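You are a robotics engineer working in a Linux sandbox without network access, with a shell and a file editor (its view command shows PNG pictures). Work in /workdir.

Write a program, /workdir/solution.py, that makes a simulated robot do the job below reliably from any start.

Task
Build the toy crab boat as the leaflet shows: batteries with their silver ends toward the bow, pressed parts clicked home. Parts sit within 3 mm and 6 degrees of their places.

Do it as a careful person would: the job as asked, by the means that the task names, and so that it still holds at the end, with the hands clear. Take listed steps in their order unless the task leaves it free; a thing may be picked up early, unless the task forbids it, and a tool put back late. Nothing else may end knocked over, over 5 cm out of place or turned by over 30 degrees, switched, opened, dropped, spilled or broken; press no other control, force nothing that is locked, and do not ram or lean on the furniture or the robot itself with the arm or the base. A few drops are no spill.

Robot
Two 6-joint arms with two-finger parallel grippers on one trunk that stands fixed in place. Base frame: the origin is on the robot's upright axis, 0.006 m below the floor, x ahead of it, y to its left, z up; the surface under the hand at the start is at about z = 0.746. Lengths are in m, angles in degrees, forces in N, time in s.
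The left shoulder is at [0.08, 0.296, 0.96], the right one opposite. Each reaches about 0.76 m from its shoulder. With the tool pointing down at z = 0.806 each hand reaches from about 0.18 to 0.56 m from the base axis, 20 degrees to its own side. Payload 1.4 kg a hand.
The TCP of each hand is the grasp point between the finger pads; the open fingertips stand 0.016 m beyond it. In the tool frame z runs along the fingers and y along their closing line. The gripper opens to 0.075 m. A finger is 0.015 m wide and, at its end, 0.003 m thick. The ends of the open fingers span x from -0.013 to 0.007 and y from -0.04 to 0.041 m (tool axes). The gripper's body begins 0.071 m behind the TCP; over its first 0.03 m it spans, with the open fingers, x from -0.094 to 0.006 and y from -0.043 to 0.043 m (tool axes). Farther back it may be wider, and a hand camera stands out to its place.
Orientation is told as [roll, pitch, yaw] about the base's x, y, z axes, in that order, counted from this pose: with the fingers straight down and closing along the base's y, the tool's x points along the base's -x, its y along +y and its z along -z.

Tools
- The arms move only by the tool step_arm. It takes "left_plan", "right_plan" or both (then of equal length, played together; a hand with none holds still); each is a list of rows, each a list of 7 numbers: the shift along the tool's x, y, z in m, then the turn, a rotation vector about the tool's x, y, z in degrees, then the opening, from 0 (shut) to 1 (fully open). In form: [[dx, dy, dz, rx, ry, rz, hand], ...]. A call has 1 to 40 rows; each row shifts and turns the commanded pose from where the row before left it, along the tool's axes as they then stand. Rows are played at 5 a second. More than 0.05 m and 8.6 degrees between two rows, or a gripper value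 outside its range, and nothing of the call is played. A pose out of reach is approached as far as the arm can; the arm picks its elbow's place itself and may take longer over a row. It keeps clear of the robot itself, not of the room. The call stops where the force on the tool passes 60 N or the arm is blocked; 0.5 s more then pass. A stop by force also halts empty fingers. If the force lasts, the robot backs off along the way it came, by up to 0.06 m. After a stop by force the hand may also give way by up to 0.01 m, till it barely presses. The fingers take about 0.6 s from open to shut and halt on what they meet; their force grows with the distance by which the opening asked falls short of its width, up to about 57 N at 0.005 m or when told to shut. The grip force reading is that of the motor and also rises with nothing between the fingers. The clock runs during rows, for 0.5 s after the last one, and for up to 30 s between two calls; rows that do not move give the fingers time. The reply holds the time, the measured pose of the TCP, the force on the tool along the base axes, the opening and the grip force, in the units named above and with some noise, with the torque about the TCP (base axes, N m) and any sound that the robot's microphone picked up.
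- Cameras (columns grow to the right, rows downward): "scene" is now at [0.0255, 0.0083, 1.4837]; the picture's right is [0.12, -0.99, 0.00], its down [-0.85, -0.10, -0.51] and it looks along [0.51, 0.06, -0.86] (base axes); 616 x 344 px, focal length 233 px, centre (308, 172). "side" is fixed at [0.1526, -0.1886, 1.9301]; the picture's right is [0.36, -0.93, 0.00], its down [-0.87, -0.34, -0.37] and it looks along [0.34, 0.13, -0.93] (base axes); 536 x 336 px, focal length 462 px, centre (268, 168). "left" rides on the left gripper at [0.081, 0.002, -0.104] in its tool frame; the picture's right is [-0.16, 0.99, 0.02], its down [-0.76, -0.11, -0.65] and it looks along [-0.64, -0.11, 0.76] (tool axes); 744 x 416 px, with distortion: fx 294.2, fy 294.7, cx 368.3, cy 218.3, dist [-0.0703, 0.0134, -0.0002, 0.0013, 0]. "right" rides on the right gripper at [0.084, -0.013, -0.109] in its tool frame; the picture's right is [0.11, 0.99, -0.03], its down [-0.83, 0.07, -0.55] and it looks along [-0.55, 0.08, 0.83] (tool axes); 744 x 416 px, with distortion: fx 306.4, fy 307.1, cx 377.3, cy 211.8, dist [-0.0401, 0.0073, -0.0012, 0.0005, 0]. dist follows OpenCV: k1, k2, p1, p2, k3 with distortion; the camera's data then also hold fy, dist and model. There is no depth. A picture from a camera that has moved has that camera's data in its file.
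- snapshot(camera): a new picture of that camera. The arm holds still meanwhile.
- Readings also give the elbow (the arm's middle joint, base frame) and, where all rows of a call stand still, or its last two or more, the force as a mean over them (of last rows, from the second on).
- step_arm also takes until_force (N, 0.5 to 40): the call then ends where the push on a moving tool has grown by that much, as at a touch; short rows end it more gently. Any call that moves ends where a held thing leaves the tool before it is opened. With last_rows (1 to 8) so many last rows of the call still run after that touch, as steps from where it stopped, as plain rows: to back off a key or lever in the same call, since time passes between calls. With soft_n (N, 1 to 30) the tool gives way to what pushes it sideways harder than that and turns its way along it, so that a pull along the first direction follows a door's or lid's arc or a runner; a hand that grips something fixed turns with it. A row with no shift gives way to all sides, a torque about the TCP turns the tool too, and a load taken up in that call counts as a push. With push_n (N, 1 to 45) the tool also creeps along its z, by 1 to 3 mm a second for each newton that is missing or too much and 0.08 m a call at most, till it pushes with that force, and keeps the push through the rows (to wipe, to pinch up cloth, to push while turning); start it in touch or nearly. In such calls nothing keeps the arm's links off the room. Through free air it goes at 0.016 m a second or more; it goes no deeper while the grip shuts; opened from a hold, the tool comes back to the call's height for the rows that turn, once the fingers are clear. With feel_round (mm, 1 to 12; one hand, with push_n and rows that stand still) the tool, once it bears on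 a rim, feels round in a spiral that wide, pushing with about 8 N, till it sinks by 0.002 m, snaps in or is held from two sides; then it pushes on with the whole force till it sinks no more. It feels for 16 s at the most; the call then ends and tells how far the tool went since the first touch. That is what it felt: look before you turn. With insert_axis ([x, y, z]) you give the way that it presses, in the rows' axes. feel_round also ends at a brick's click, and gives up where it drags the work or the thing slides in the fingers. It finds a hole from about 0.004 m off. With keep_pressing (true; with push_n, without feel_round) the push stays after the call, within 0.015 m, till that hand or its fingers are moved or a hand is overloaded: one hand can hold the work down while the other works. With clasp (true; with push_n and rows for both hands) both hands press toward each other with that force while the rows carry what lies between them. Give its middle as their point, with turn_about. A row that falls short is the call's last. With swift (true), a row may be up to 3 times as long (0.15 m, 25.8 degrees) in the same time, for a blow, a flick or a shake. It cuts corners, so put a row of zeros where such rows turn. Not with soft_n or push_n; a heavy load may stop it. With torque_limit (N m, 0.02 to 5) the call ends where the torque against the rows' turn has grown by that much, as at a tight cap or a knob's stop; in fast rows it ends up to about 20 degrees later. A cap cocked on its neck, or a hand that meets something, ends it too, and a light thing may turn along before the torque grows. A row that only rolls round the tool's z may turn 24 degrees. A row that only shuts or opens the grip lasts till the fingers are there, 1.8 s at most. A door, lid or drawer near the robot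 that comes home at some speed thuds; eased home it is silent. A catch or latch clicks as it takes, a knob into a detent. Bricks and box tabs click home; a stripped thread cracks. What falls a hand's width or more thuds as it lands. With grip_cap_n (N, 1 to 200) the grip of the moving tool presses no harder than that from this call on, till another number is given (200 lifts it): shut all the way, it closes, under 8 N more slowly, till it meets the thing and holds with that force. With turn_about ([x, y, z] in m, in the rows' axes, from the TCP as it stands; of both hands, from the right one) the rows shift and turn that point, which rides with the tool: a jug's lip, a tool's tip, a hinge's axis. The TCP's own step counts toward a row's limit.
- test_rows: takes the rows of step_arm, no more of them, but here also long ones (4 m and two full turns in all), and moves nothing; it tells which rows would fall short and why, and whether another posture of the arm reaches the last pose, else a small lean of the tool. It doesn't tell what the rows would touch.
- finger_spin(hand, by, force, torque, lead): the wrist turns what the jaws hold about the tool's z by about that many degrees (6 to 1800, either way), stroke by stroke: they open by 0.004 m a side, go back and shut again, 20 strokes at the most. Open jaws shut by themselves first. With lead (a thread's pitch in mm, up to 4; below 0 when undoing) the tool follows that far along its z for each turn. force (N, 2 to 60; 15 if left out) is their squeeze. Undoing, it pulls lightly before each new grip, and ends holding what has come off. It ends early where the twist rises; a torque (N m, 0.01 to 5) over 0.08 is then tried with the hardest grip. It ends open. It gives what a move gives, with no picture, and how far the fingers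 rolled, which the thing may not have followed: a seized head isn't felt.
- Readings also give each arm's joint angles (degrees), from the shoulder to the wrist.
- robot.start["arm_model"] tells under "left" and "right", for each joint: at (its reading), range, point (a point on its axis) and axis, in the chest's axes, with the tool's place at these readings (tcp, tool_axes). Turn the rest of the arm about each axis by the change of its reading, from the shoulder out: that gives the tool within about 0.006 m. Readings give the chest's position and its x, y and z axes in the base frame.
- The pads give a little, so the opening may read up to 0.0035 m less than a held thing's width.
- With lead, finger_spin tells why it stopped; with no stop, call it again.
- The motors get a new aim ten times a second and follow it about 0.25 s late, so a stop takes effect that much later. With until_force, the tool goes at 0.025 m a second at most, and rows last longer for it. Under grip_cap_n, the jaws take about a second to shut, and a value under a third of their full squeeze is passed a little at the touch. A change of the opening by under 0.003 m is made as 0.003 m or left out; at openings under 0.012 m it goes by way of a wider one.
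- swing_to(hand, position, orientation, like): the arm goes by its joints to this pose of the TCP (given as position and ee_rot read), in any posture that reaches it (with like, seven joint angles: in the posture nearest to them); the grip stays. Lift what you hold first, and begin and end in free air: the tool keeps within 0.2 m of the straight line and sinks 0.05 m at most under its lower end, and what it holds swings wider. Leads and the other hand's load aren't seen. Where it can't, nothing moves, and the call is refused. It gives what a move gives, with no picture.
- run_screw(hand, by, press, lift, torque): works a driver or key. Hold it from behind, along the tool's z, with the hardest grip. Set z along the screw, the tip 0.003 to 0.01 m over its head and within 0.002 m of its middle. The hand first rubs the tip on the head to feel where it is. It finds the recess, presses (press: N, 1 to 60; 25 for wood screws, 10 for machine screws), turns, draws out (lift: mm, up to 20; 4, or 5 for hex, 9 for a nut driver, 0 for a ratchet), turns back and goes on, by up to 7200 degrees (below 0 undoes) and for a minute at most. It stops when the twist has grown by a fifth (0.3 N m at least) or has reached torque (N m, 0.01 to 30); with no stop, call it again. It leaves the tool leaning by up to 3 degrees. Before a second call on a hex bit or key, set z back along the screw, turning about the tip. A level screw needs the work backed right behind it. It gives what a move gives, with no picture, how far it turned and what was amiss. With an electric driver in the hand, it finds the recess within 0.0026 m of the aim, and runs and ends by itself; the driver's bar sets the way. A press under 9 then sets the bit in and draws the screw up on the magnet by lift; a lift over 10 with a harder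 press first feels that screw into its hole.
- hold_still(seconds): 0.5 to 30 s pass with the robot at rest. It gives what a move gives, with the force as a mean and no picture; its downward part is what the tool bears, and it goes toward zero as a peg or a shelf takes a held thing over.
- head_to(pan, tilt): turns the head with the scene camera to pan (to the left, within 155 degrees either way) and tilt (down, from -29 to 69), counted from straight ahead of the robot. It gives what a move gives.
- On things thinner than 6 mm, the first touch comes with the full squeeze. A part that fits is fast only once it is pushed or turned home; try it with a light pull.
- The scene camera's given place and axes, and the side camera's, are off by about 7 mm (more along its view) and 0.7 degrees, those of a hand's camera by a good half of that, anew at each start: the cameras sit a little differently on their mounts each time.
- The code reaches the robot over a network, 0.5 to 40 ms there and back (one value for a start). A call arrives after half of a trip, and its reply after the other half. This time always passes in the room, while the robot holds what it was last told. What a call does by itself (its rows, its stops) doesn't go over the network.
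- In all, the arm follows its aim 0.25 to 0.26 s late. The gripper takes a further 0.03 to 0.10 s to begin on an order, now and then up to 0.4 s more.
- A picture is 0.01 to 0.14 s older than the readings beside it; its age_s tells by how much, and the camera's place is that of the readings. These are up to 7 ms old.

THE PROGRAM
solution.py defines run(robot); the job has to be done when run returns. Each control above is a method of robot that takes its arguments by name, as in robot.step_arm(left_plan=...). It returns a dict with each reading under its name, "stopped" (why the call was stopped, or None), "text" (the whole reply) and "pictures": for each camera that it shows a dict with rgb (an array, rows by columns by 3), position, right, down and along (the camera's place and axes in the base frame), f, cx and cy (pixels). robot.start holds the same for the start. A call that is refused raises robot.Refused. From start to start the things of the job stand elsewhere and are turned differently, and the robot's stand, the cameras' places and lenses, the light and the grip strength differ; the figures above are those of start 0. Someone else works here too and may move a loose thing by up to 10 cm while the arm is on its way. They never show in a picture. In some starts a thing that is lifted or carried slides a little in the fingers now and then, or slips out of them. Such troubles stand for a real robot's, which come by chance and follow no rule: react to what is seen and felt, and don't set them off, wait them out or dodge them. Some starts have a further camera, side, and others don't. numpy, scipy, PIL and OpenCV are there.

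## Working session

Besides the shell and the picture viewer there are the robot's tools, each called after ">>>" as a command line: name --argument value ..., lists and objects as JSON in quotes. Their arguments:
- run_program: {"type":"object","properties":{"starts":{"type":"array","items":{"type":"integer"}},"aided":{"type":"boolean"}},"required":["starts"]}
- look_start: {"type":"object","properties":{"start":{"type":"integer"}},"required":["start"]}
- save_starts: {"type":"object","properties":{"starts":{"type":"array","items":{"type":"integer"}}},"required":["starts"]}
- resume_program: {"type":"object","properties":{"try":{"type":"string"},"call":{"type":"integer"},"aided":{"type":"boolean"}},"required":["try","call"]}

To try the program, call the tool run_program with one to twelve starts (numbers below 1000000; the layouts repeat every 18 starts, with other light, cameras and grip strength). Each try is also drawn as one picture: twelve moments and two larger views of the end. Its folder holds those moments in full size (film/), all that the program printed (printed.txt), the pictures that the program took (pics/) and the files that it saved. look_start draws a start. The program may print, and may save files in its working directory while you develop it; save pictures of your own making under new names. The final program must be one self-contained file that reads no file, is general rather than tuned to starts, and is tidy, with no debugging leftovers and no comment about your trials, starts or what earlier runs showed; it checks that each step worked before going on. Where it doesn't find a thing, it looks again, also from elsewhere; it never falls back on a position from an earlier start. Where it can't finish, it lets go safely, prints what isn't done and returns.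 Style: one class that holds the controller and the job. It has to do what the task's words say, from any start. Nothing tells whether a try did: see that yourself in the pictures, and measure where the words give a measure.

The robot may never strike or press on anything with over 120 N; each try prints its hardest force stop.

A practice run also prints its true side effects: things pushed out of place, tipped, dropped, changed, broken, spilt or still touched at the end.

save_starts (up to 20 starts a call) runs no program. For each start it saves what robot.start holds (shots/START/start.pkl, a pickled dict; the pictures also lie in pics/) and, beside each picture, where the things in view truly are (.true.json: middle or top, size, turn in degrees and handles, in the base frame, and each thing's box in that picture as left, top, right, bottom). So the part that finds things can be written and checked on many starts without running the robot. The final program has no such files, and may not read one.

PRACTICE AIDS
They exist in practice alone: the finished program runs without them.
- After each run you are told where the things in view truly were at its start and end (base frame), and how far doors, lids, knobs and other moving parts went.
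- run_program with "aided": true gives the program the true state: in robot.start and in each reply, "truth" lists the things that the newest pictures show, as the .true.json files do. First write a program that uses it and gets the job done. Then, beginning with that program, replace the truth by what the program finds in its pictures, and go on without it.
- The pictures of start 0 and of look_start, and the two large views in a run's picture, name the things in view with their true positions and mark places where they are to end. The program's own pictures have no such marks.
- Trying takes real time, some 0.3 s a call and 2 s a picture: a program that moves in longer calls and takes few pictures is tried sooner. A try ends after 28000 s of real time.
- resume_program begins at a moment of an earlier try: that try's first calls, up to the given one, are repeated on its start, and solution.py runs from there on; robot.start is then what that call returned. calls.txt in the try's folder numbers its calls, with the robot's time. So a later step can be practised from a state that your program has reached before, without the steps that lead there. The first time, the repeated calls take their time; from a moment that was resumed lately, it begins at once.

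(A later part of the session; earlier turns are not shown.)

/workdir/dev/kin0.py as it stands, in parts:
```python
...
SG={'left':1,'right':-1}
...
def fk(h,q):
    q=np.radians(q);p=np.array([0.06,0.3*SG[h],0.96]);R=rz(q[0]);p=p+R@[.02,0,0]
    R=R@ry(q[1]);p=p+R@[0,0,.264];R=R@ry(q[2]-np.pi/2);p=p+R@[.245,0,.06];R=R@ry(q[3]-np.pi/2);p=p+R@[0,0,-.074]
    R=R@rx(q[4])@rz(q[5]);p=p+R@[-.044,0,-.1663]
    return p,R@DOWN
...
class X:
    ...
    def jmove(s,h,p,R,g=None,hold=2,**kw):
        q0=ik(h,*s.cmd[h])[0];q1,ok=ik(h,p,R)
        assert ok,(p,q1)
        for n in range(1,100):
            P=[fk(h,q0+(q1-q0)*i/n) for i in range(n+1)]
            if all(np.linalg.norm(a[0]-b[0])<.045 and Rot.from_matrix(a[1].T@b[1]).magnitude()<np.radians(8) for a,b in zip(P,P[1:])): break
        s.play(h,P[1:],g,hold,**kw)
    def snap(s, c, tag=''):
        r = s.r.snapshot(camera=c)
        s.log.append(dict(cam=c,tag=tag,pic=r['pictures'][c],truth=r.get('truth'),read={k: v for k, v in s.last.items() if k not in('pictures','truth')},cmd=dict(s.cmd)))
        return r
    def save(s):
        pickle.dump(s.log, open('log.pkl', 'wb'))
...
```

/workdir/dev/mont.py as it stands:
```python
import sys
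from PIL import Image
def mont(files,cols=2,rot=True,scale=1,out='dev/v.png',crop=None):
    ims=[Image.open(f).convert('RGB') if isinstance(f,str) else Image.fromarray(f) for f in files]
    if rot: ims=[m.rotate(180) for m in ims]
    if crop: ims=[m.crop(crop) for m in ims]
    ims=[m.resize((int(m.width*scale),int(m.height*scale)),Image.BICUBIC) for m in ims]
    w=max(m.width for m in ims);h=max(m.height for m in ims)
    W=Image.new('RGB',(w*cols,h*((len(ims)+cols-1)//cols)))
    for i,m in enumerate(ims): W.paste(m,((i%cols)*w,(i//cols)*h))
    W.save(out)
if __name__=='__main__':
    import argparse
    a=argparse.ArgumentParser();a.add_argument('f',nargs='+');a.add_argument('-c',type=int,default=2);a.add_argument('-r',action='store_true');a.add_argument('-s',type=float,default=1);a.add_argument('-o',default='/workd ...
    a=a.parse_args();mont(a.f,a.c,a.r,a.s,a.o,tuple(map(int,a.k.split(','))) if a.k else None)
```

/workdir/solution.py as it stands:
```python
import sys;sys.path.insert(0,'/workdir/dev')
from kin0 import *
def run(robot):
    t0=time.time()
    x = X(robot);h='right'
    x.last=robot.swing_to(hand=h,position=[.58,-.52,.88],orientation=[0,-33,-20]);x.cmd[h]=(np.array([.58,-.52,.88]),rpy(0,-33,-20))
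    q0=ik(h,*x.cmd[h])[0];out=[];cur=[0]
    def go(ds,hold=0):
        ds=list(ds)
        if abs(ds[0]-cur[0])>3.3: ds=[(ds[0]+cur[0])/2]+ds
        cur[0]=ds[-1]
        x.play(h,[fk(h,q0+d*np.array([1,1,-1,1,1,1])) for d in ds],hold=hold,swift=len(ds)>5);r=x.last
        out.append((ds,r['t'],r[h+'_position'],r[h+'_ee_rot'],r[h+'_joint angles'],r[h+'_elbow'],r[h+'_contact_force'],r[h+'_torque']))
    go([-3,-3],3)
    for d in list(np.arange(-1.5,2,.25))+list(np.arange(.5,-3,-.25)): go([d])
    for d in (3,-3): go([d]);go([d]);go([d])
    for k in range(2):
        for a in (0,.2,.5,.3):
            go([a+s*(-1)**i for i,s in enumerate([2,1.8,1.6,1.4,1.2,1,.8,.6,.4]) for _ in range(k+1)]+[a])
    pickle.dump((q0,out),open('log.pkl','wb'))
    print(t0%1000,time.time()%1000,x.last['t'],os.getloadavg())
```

View /workdir/dev/v.png

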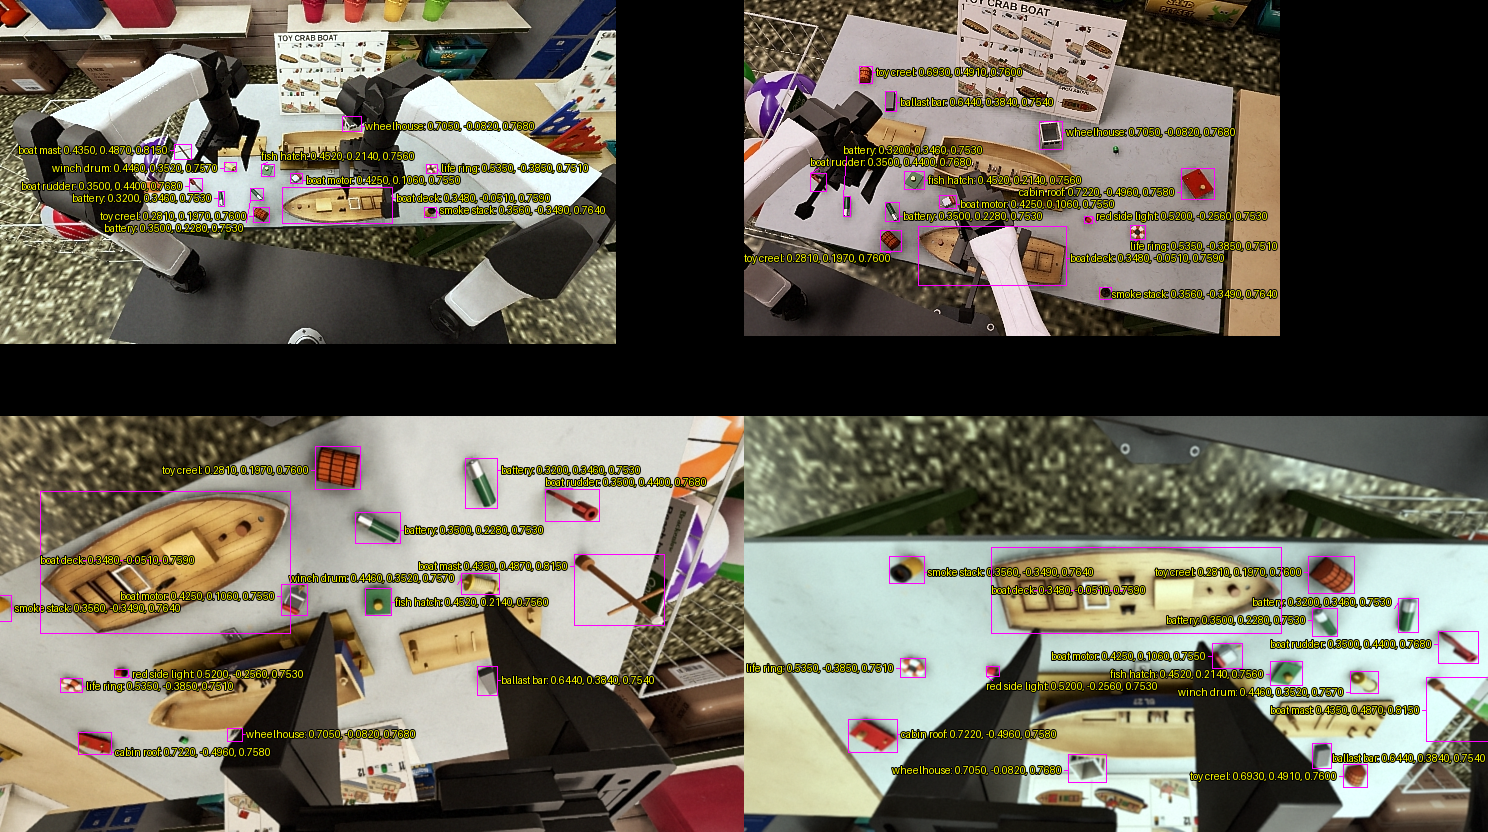

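```bash
mkdir -p /workdir/src && cd /workdir && cat > src/00_head.py <<'EOF'
"""Builds the toy crab boat as its leaflet shows.

Lengths are in millimetres and angles in degrees, except where the robot is spoken to.
A pose is a 4 x 4 matrix; most helpers also take stacks of poses.
"""
import itertools
from types import SimpleNamespace as Record

import cv2
import numpy as np
from scipy import ndimage, sparse
from scipy.spatial import cKDTree
from scipy.spatial.transform import Rotation

X, Y, Z = np.eye(3)


# ---------------------------------------------------------------- poses

def pose(rot=np.eye(3), at=(0, 0, 0)):
    rot, at = np.asarray(rot, float), np.asarray(at, float)
    out = np.zeros(np.broadcast_shapes(rot.shape[:-2], at.shape[:-1]) + (4, 4))
    out[..., :3, :3], out[..., :3, 3], out[..., 3, 3] = rot, at, 1
    return out


def shift(x=0.0, y=0.0, z=0.0):
    return pose(at=np.stack(np.broadcast_arrays(x, y, z), -1))


def skew(v):
    out = np.zeros(np.shape(v)[:-1] + (3, 3))
    out[..., 0, 1], out[..., 0, 2], out[..., 1, 2] = -v[..., 2], v[..., 1], -v[..., 0]
    return out - out.swapaxes(-1, -2)


def turn(axis, degrees):
    k, a = skew(np.asarray(axis, float)), np.radians(np.asarray(degrees, float))[..., None, None]
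    return pose(np.eye(3) + np.sin(a) * k + (1 - np.cos(a)) * (k @ k))


def inverse(t):
    rot = t[..., :3, :3].swapaxes(-1, -2)
    return pose(rot, -(rot @ t[..., :3, 3:])[..., 0])


def carry(t, points):
    """Points (n x 3, or a single one) as each of the poses places them."""
    points = np.asarray(points, float)
    if points.ndim == 1:
        return t[..., :3, :3] @ points + t[..., :3, 3]
    return points @ t[..., :3, :3].swapaxes(-1, -2) + t[..., None, :3, 3]


def nudge(six):
    """The pose of a shift and a rotation vector (radians)."""
    six = np.asarray(six, float)
    return pose(Rotation.from_rotvec(six[..., 3:]).as_matrix(), six[..., :3])


def six_of(t):
    """The inverse of nudge."""
    spin = Rotation.from_matrix(t[..., :3, :3].reshape(-1, 3, 3)).as_rotvec()
    return np.concatenate([t[..., :3, 3], spin.reshape(t.shape[:-2] + (3,))], -1)


def length(v):
    return np.sqrt(np.einsum("...i,...i", v, v))


def unit(v):
    v = np.asarray(v, float)
    return v / np.maximum(length(v), 1e-12)[..., None]


def dot(a, b):
    return np.einsum("...i,...i", a, b)


def angle(a, b):
    return np.degrees(np.arccos(np.clip(dot(unit(a), unit(b)), -1, 1)))


def apart(a, b):
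    """Distance and angle between poses."""
    trace = np.einsum("...ij,...ij", a[..., :3, :3], b[..., :3, :3])
    return length(a[..., :3, 3] - b[..., :3, 3]), np.degrees(np.arccos(np.clip((trace - 1) / 2, -1, 1)))


def heading(v):
    return np.degrees(np.arctan2(v[..., 1], v[..., 0]))


def pairs(a, b):
    """Every product of a pose of the first stack with one of the second."""
    return (np.reshape(a, (-1, 1, 4, 4)) @ np.reshape(b, (1, -1, 4, 4))).reshape(-1, 4, 4)
EOF
cat > src/10_arm.py <<'EOF'
# ---------------------------------------------------------------- the arms

SIDE = {"left": 1, "right": -1}
OTHER = {"left": "right", "right": "left"}
JOINT_AXES = np.array([Z, Y, Y, Y, X, Z])
JOINT_ZEROS = (0, 0, -90, -90, 0, 0)
LINKS = ((0, 0, 0), (20, 0, 0), (0, 0, 264), (245, 0, 60), (0, 0, -74), (0, 0, 0))
TOOL = pose(np.diag([-1.0, 1.0, -1.0]), (-44, 0, -166.3))
JOINT_LOW = np.array([-110, -60, 26, -86, -84, -116])
JOINT_HIGH = np.array([110, 115, 168, 86, 84, 116])


def arm_root(hand):
    return np.array([60.0, 300.0 * SIDE[hand], 960.0])


def mirrored(hand, joints):
    """A posture of the left arm, for either arm."""
    s = SIDE[hand]
    return np.asarray(joints, float) * [s, 1, 1, 1, s, s]


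def arm_frames(hand, joints):
    """Poses of the six joints and, last, of the tool."""
    joints = np.asarray(joints, float)
    frame, frames = pose(at=arm_root(hand)), []
    for j in range(6):
        step = turn(JOINT_AXES[j], joints[..., j] + JOINT_ZEROS[j])
        step[..., :3, 3] = LINKS[j]
        frame = frame @ step
        frames.append(frame)
    return np.stack(frames + [frame @ TOOL], -3)


def tool_pose(hand, joints):
    return arm_frames(hand, joints)[..., 6, :, :]


def joint_lines(frames):
    """A point on each joint's axis, and the axis."""
    return frames[..., :6, :3, 3], (frames[..., :6, :3, :3] @ JOINT_AXES[:, :, None])[..., 0]


def jacobian(frames, point):
    """Shift of a point and turn (radians) for a degree of each joint."""
    at, axes = joint_lines(frames)
    return np.radians(np.concatenate([np.cross(axes, point[..., None, :] - at), axes], -1)).swapaxes(-1, -2)


def gravity_torque(frames):
    """What the arm's own weight asks of each joint, in N m."""
    at, axes = joint_lines(frames)
    middles = [(at[..., j, :] + at[..., j + 1, :]) / 2 for j in (1, 2, 3, 4)]
    middles.append(carry(frames[..., 5, :, :], (0, 0, -70)))
    torque = np.zeros(at.shape[:-1])
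    for link, (mass, middle) in enumerate(zip((1.4, 1.0, 0.45, 0.4, 0.6), middles), 1):
        torque += dot(np.cross(middle[..., None, :] - at, -0.0098 * mass * Z), axes) * (np.arange(6) <= link)
    return torque


def solve_arm(hand, tool):
    """The joint angles that give a tool pose; the elbow is straight where it is out of reach."""
    x, z = tool[..., :3, 0], tool[..., :3, 2]
    wrist = tool[..., :3, 3] - 166.3 * z - 44 * x - arm_root(hand)
    yaw = np.arctan2(wrist[..., 1], wrist[..., 0])
    c, s = np.cos(yaw), np.sin(yaw)
    pitch = np.arctan2(-z[..., 0] * c - z[..., 1] * s, -z[..., 2])
    roll = np.arcsin(np.clip(z[..., 1] * c - z[..., 0] * s, -1, 1))
    out = length(wrist[..., :2]) + 74 * np.sin(pitch) - 20
    up = wrist[..., 2] + 74 * np.cos(pitch)
    upper, fore = 264, np.hypot(245, 60)
    bend = np.arccos(np.clip((out ** 2 + up ** 2 - upper ** 2 - fore ** 2) / (2 * upper * fore), -1, 1))
    shoulder = np.arctan2(out, up) - np.arctan2(fore * np.sin(bend), upper + fore * np.cos(bend))
    elbow = bend + np.arctan2(60, 245)
    ahead = np.stack([np.cos(pitch) * c, np.cos(pitch) * s, -np.sin(pitch)], -1)
    spin = np.arctan2(dot(x, np.cross(z, ahead)), -dot(x, ahead))
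    return np.degrees(np.stack([yaw, shoulder, elbow, pitch - shoulder - elbow + np.pi, roll, spin], -1))


def joint_room(joints):
    """How far the tightest joint is from its limit."""
    return np.minimum(joints - JOINT_LOW, JOINT_HIGH - joints).min(-1)
EOF
cat > build.py <<'EOF'
import glob,sys
# python3 build.py [dev_main.py] : dev/lib.py always; solution.py = lib (+ dev main)
src='\n\n'.join(open(f).read().rstrip('\n')+'\n' for f in sorted(glob.glob('/workdir/src/*.py')))
open('/workdir/dev/lib.py','w').write(src)
if len(sys.argv)>1:
    extra='' if sys.argv[1]=='final' else '\n\n'+'\n'.join(open(f).read() for f in sys.argv[1:])
    open('/workdir/solution.py','w').write(src+extra)
EOF
python3 build.py
cat > dev/design.py <<'EOF'
import sys;sys.path.insert(0,'/workdir/dev')
from lib import *
import kin0
np.set_printoptions(precision=2,suppress=True,linewidth=200)
rng=np.random.default_rng(0)
q=np.array([10,30,80,40,20,50.]);T=tool_pose('right',q);p,R=kin0.fk('right',q);print(abs(T[:3,3]-p*1e3).max(),abs(T[:3,:3]-R).max(),solve_arm('right',T))
Q=np.round(rng.uniform([-65,-15,35,-10,-45,-110],[50,70,130,80,45,110],(200000,6))/5)*5
F=arm_frames('left',Q);T=F[:,6];P=carry(T,kin0.HP*1e3)
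ok=(P[...,2].min(1)>945)&(P[...,0].max(1)<585)&(P[...,1].max(1)<610)&(P[...,1].min(1)>-60)&(P[...,0].min(1)>190)&(T[:,2,3]<1060)&(length(P[...,:2]-[60,300]).min(1)>190)
Q,F,T=Q[ok][:8000],F[ok][:8000],T[ok][:8000];print(len(Q))
al=unit([-.6,0,.8]);M=pose(np.stack([Y,np.cross(al,Y),al],1),[82,0,-106])
def J(F,pt):
    Jq=jacobian(F,pt);tau=gravity_torque(F);C=F[:,6]@M;R=C[:,:3,:3]
    H=np.zeros((len(F),6,6));H[:,:3,:3]=R;H[:,3:,3:]=R;H[:,:3,3:]=-skew(pt-C[:,:3,3])@R
    G=np.zeros((len(F),6,7));G[:,:3,:3]=np.eye(3);G[:,3:,3:6]=np.eye(3);G[:,:3,3:6]=-skew(pt-[400,0,800]);G[:,:3,6]=pt-[400,0,800]
    return np.concatenate([Jq*1.5,Jq*tau[:,None]*[0,.05,.1,.5,1,0],H*[4,4,4,.01,.01,.01],G*[10,10,10,.02,.02,.02,.02]],2)
C=T@M;A=J(F,C[:,:3,3])/np.array([.5,.5,.5,.0015,.0015,.0015])[:,None];I=A.swapaxes(1,2)@A
W=rng.uniform([-60,20,30,-40,-30,-110],[40,100,140,80,30,110],(100000,6));FW=arm_frames('left',W);TW=FW[:,6]
m=(abs(TW[:,2,3]-810)<50)&(TW[:,2,2]<-.6)&(TW[:,0,3]>280);FW=FW[m][:500];B=J(FW,FW[:,6,:3,3])[:,:3];BB=(B.swapaxes(1,2)@B).mean(0)
g=np.stack(np.meshgrid(np.arange(200,801,40),np.arange(0,731,40),[750]),-1).reshape(-1,3)
L=carry(inverse(C),g);u=L[...,0]/L[...,2];v=L[...,1]/L[...,2];d=length(L)
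vis=(L[...,2]>0)&(abs(u)<1.15)&(v>-.6)&(v<.35)&((v<-.1)|(abs(u)>.25+.6*(v+.1)))
qual=vis*np.minimum((380/L[...,2])**2*(C[:,2,3,None]-750)/d,1.2)
H=np.eye(25);cov=np.full(len(g),.3);ch=[]
for k in range(14*3):
    if len(ch)==14: i=ch.pop(0);H=H-I[i];cov=cov-qual[i]
    var=np.einsum('nij,ji->n',np.linalg.inv(H+I),BB)
    i=np.argmax(-np.log(var)-1.5*np.log((1/(cov+qual)**2).mean(1))*.5);ch.append(i);H=H+I[i];cov=cov+qual[i]
print('rms',var[i]**.5,'cov',np.percentile(cov,[0,10,50]),'views',np.percentile(vis[ch].sum(0),[0,10,50]))
S=Q[ch];n=len(S);pk=np.array([40,-10,90,70,0,0.]);cost=lambda o:abs(np.diff(np.r_[[pk],S[o],[pk]],axis=0)*[1.3,1,1,1,1,1]).max(1).sum()
o=list(range(n))
for it in range(30000):
    a,b=sorted(rng.integers(0,n+1,2));o2=o[:a]+o[a:b][::-1]+o[b:]
    if cost(o2)<cost(o)+30*(1-it/25000)*rng.exponential(): o=o2
print(S[o].astype(int).tolist(),cost(o));print(T[ch][o][:,:3,3].round().tolist())
print(carry(tool_pose('left',pk),kin0.HP*1e3).round())
EOF
python3 dev/design.py
```

```text
2.2737367544323206e-13 1.6653345369377348e-16 [10. 30. 80. 40. 20. 50.]
8000
rms 0.7637776777288211 cov [1.69 3.03 3.94] views [2. 4. 5.]
[[45, 20, 100, 80, -35, 55], [10, 40, 60, 75, -40, 85], [40, -5, 105, 70, -30, 105], [10, 10, 110, 50, -35, 105], [-45, 20, 85, 80, 35, 100], [-30, 15, 115, -10, 30, 105], [-25, 25, 90, 0, -5, 55], [-15, 25, 95, 80, 40, -55], [-50, 10, 115, 60, 45, -85], [-30, -5, 130, 30, 45, -95], [15, -15, 130, 35, 30, -110], [15, 35, 80, 50, 40, -105], [15, 45, 55, 70, 30, -110], [-25, 40, 40, 80, -10, -80]] 851.5
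[[335.0, 398.0, 968.0], [530.0, 240.0, 1006.0], [362.0, 397.0, 1048.0], [429.0, 233.0, 968.0], [350.0, 95.0, 968.0], [540.0, 76.0, 994.0], [567.0, 8.0, 1027.0], [374.0, 355.0, 970.0], [356.0, 179.0, 969.0], [397.0, 277.0, 988.0], [329.0, 495.0, 1002.0], [483.0, 558.0, 962.0], [519.0, 546.0, 971.0], [517.0, 102.0, 1031.0]]
[[ 257.  524. 1078.]
 [ 315.  455. 1078.]
 [ 284.  553. 1200.]
 [ 348.  477. 1200.]
 [ 153.  417. 1114.]
 [ 192.  371. 1114.]
 [ 232.  445. 1287.]
 [ 256.  465. 1305.]
 [ 253.  462. 1152.]]
```

```bash
cd /workdir && cat > solution.py <<'EOF'
import sys;sys.path.insert(0,'/workdir/dev')
from kin0 import *
S=[[45, 20, 100, 80, -35, 55], [10, 40, 60, 75, -40, 85], [40, -5, 105, 70, -30, 105], [10, 10, 110, 50, -35, 105], [-45, 20, 85, 80, 35, 100], [-30, 15, 115, -10, 30, 105], [-25, 25, 90, 0, -5, 55],[-45,30,65,80,0,10], [-15, 25, 95, 80, 40, -55], [-50, 10, 115, 60, 45, -85], [-30, -5, 130, 30, 45, -95], [15, -15, 130, 35, 30, -110], [15, 35, 80, 50, 40, -105], [15, 45, 55, 70, 30, -110], [-25, 40, 40, 80, -10, -80],[10,35,60,80,0,0]]
def run(robot):
    x = X(robot);m=lambda h,q:np.array(q)*[SG[h],1,1,1,SG[h],SG[h]];pk=[40,-10,90,70,0,0]
    pickle.dump(robot.start,open('start.pkl','wb'))
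    for h in SG: x.jmove(h,*fk(h,m(h,pk)),g=0.0,hold=0)
    x.last=robot.head_to(pan=0,tilt=58);x.snap('scene')
    for h in SG:
        for q in S:
            x.jmove(h,*fk(h,m(h,q)),hold=3);x.snap(h)
        x.jmove(h,*fk(h,m(h,pk)),hold=0)
    x.save()
EOF
```

```text
(no output)
```

>>> run_program --starts '[9]' --aided true

```text
start 9: the program ran to its end; ended at 101 s after 70 calls; force stops 0; side effects: none; picture: runs/012_start9/film.png
truly, at the start (base frame, m): ballast bar middle [0.412, 0.297, 0.756], turned 87.0 degrees; toy creel middle [0.351, 0.238, 0.761], turned 150.0 degrees; toy creel middle [0.378, 0.457, 0.761], turned -57.0 degrees; fish hatch middle [0.476, 0.332, 0.758], turned 126.0 degrees; winch drum middle [0.75, 0.405, 0.759], turned -154.0 degrees; wheelhouse middle [0.49, -0.36, 0.769], turned -23.0 degrees; smoke stack middle [0.402, -0.277, 0.766], turned -1.0 degrees; boat mast middle [0.704, 0.185, 0.816], turned 18.0 degrees; life ring middle [0.427, -0.09, 0.753], turned 8.0 degrees; boat rudder middle [0.519, 0.245, 0.753], turned -58.0 degrees; battery middle [0.703, 0.322, 0.755], turned -73.0 degrees; battery middle [0.315, 0.335, 0.755], turned -21.0 degrees; boat motor middle [0.763, 0.16, 0.757], turned -111.0 degrees; boat deck middle [0.342, -0.014, 0.76], turned -94.0 degrees; cabin roof middle [0.624, -0.42, 0.76], turned -37.0 degrees; red side light middle [0.502, -0.432, 0.754], turned -86.0 degrees
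truly, at the end (base frame, m): ballast bar middle [0.412, 0.297, 0.756], turned 87.0 degrees; toy creel middle [0.351, 0.238, 0.761], turned 150.0 degrees; toy creel middle [0.378, 0.457, 0.761], turned -57.0 degrees; fish hatch middle [0.476, 0.332, 0.758], turned 126.0 degrees; winch drum middle [0.75, 0.405, 0.759], turned -154.0 degrees; wheelhouse middle [0.49, -0.36, 0.769], turned -23.0 degrees; smoke stack middle [0.402, -0.277, 0.766], turned -1.0 degrees; boat mast middle [0.704, 0.185, 0.816], turned 18.0 degrees; life ring middle [0.427, -0.09, 0.753], turned 8.0 degrees; boat rudder middle [0.519, 0.245, 0.753], turned -58.0 degrees; battery middle [0.703, 0.322, 0.755], turned -73.0 degrees; battery middle [0.315, 0.335, 0.755], turned -21.0 degrees; boat motor middle [0.763, 0.16, 0.757], turned -111.0 degrees; boat deck middle [0.342, -0.014, 0.76], turned -94.0 degrees; cabin roof middle [0.624, -0.42, 0.76], turned -37.0 degrees; red side light middle [0.502, -0.432, 0.754], turned -86.0 degrees
```

```bash
cd /workdir && python3 dev/mont.py $(ls runs/012_start9/pics/*left.png | tail -16) -c 4 -r -s 0.55; du -sh runs; df -h /workdir | tail -1
```

```text
496M	runs
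/dev/vda        252G  2.0G   80G   3% /
```

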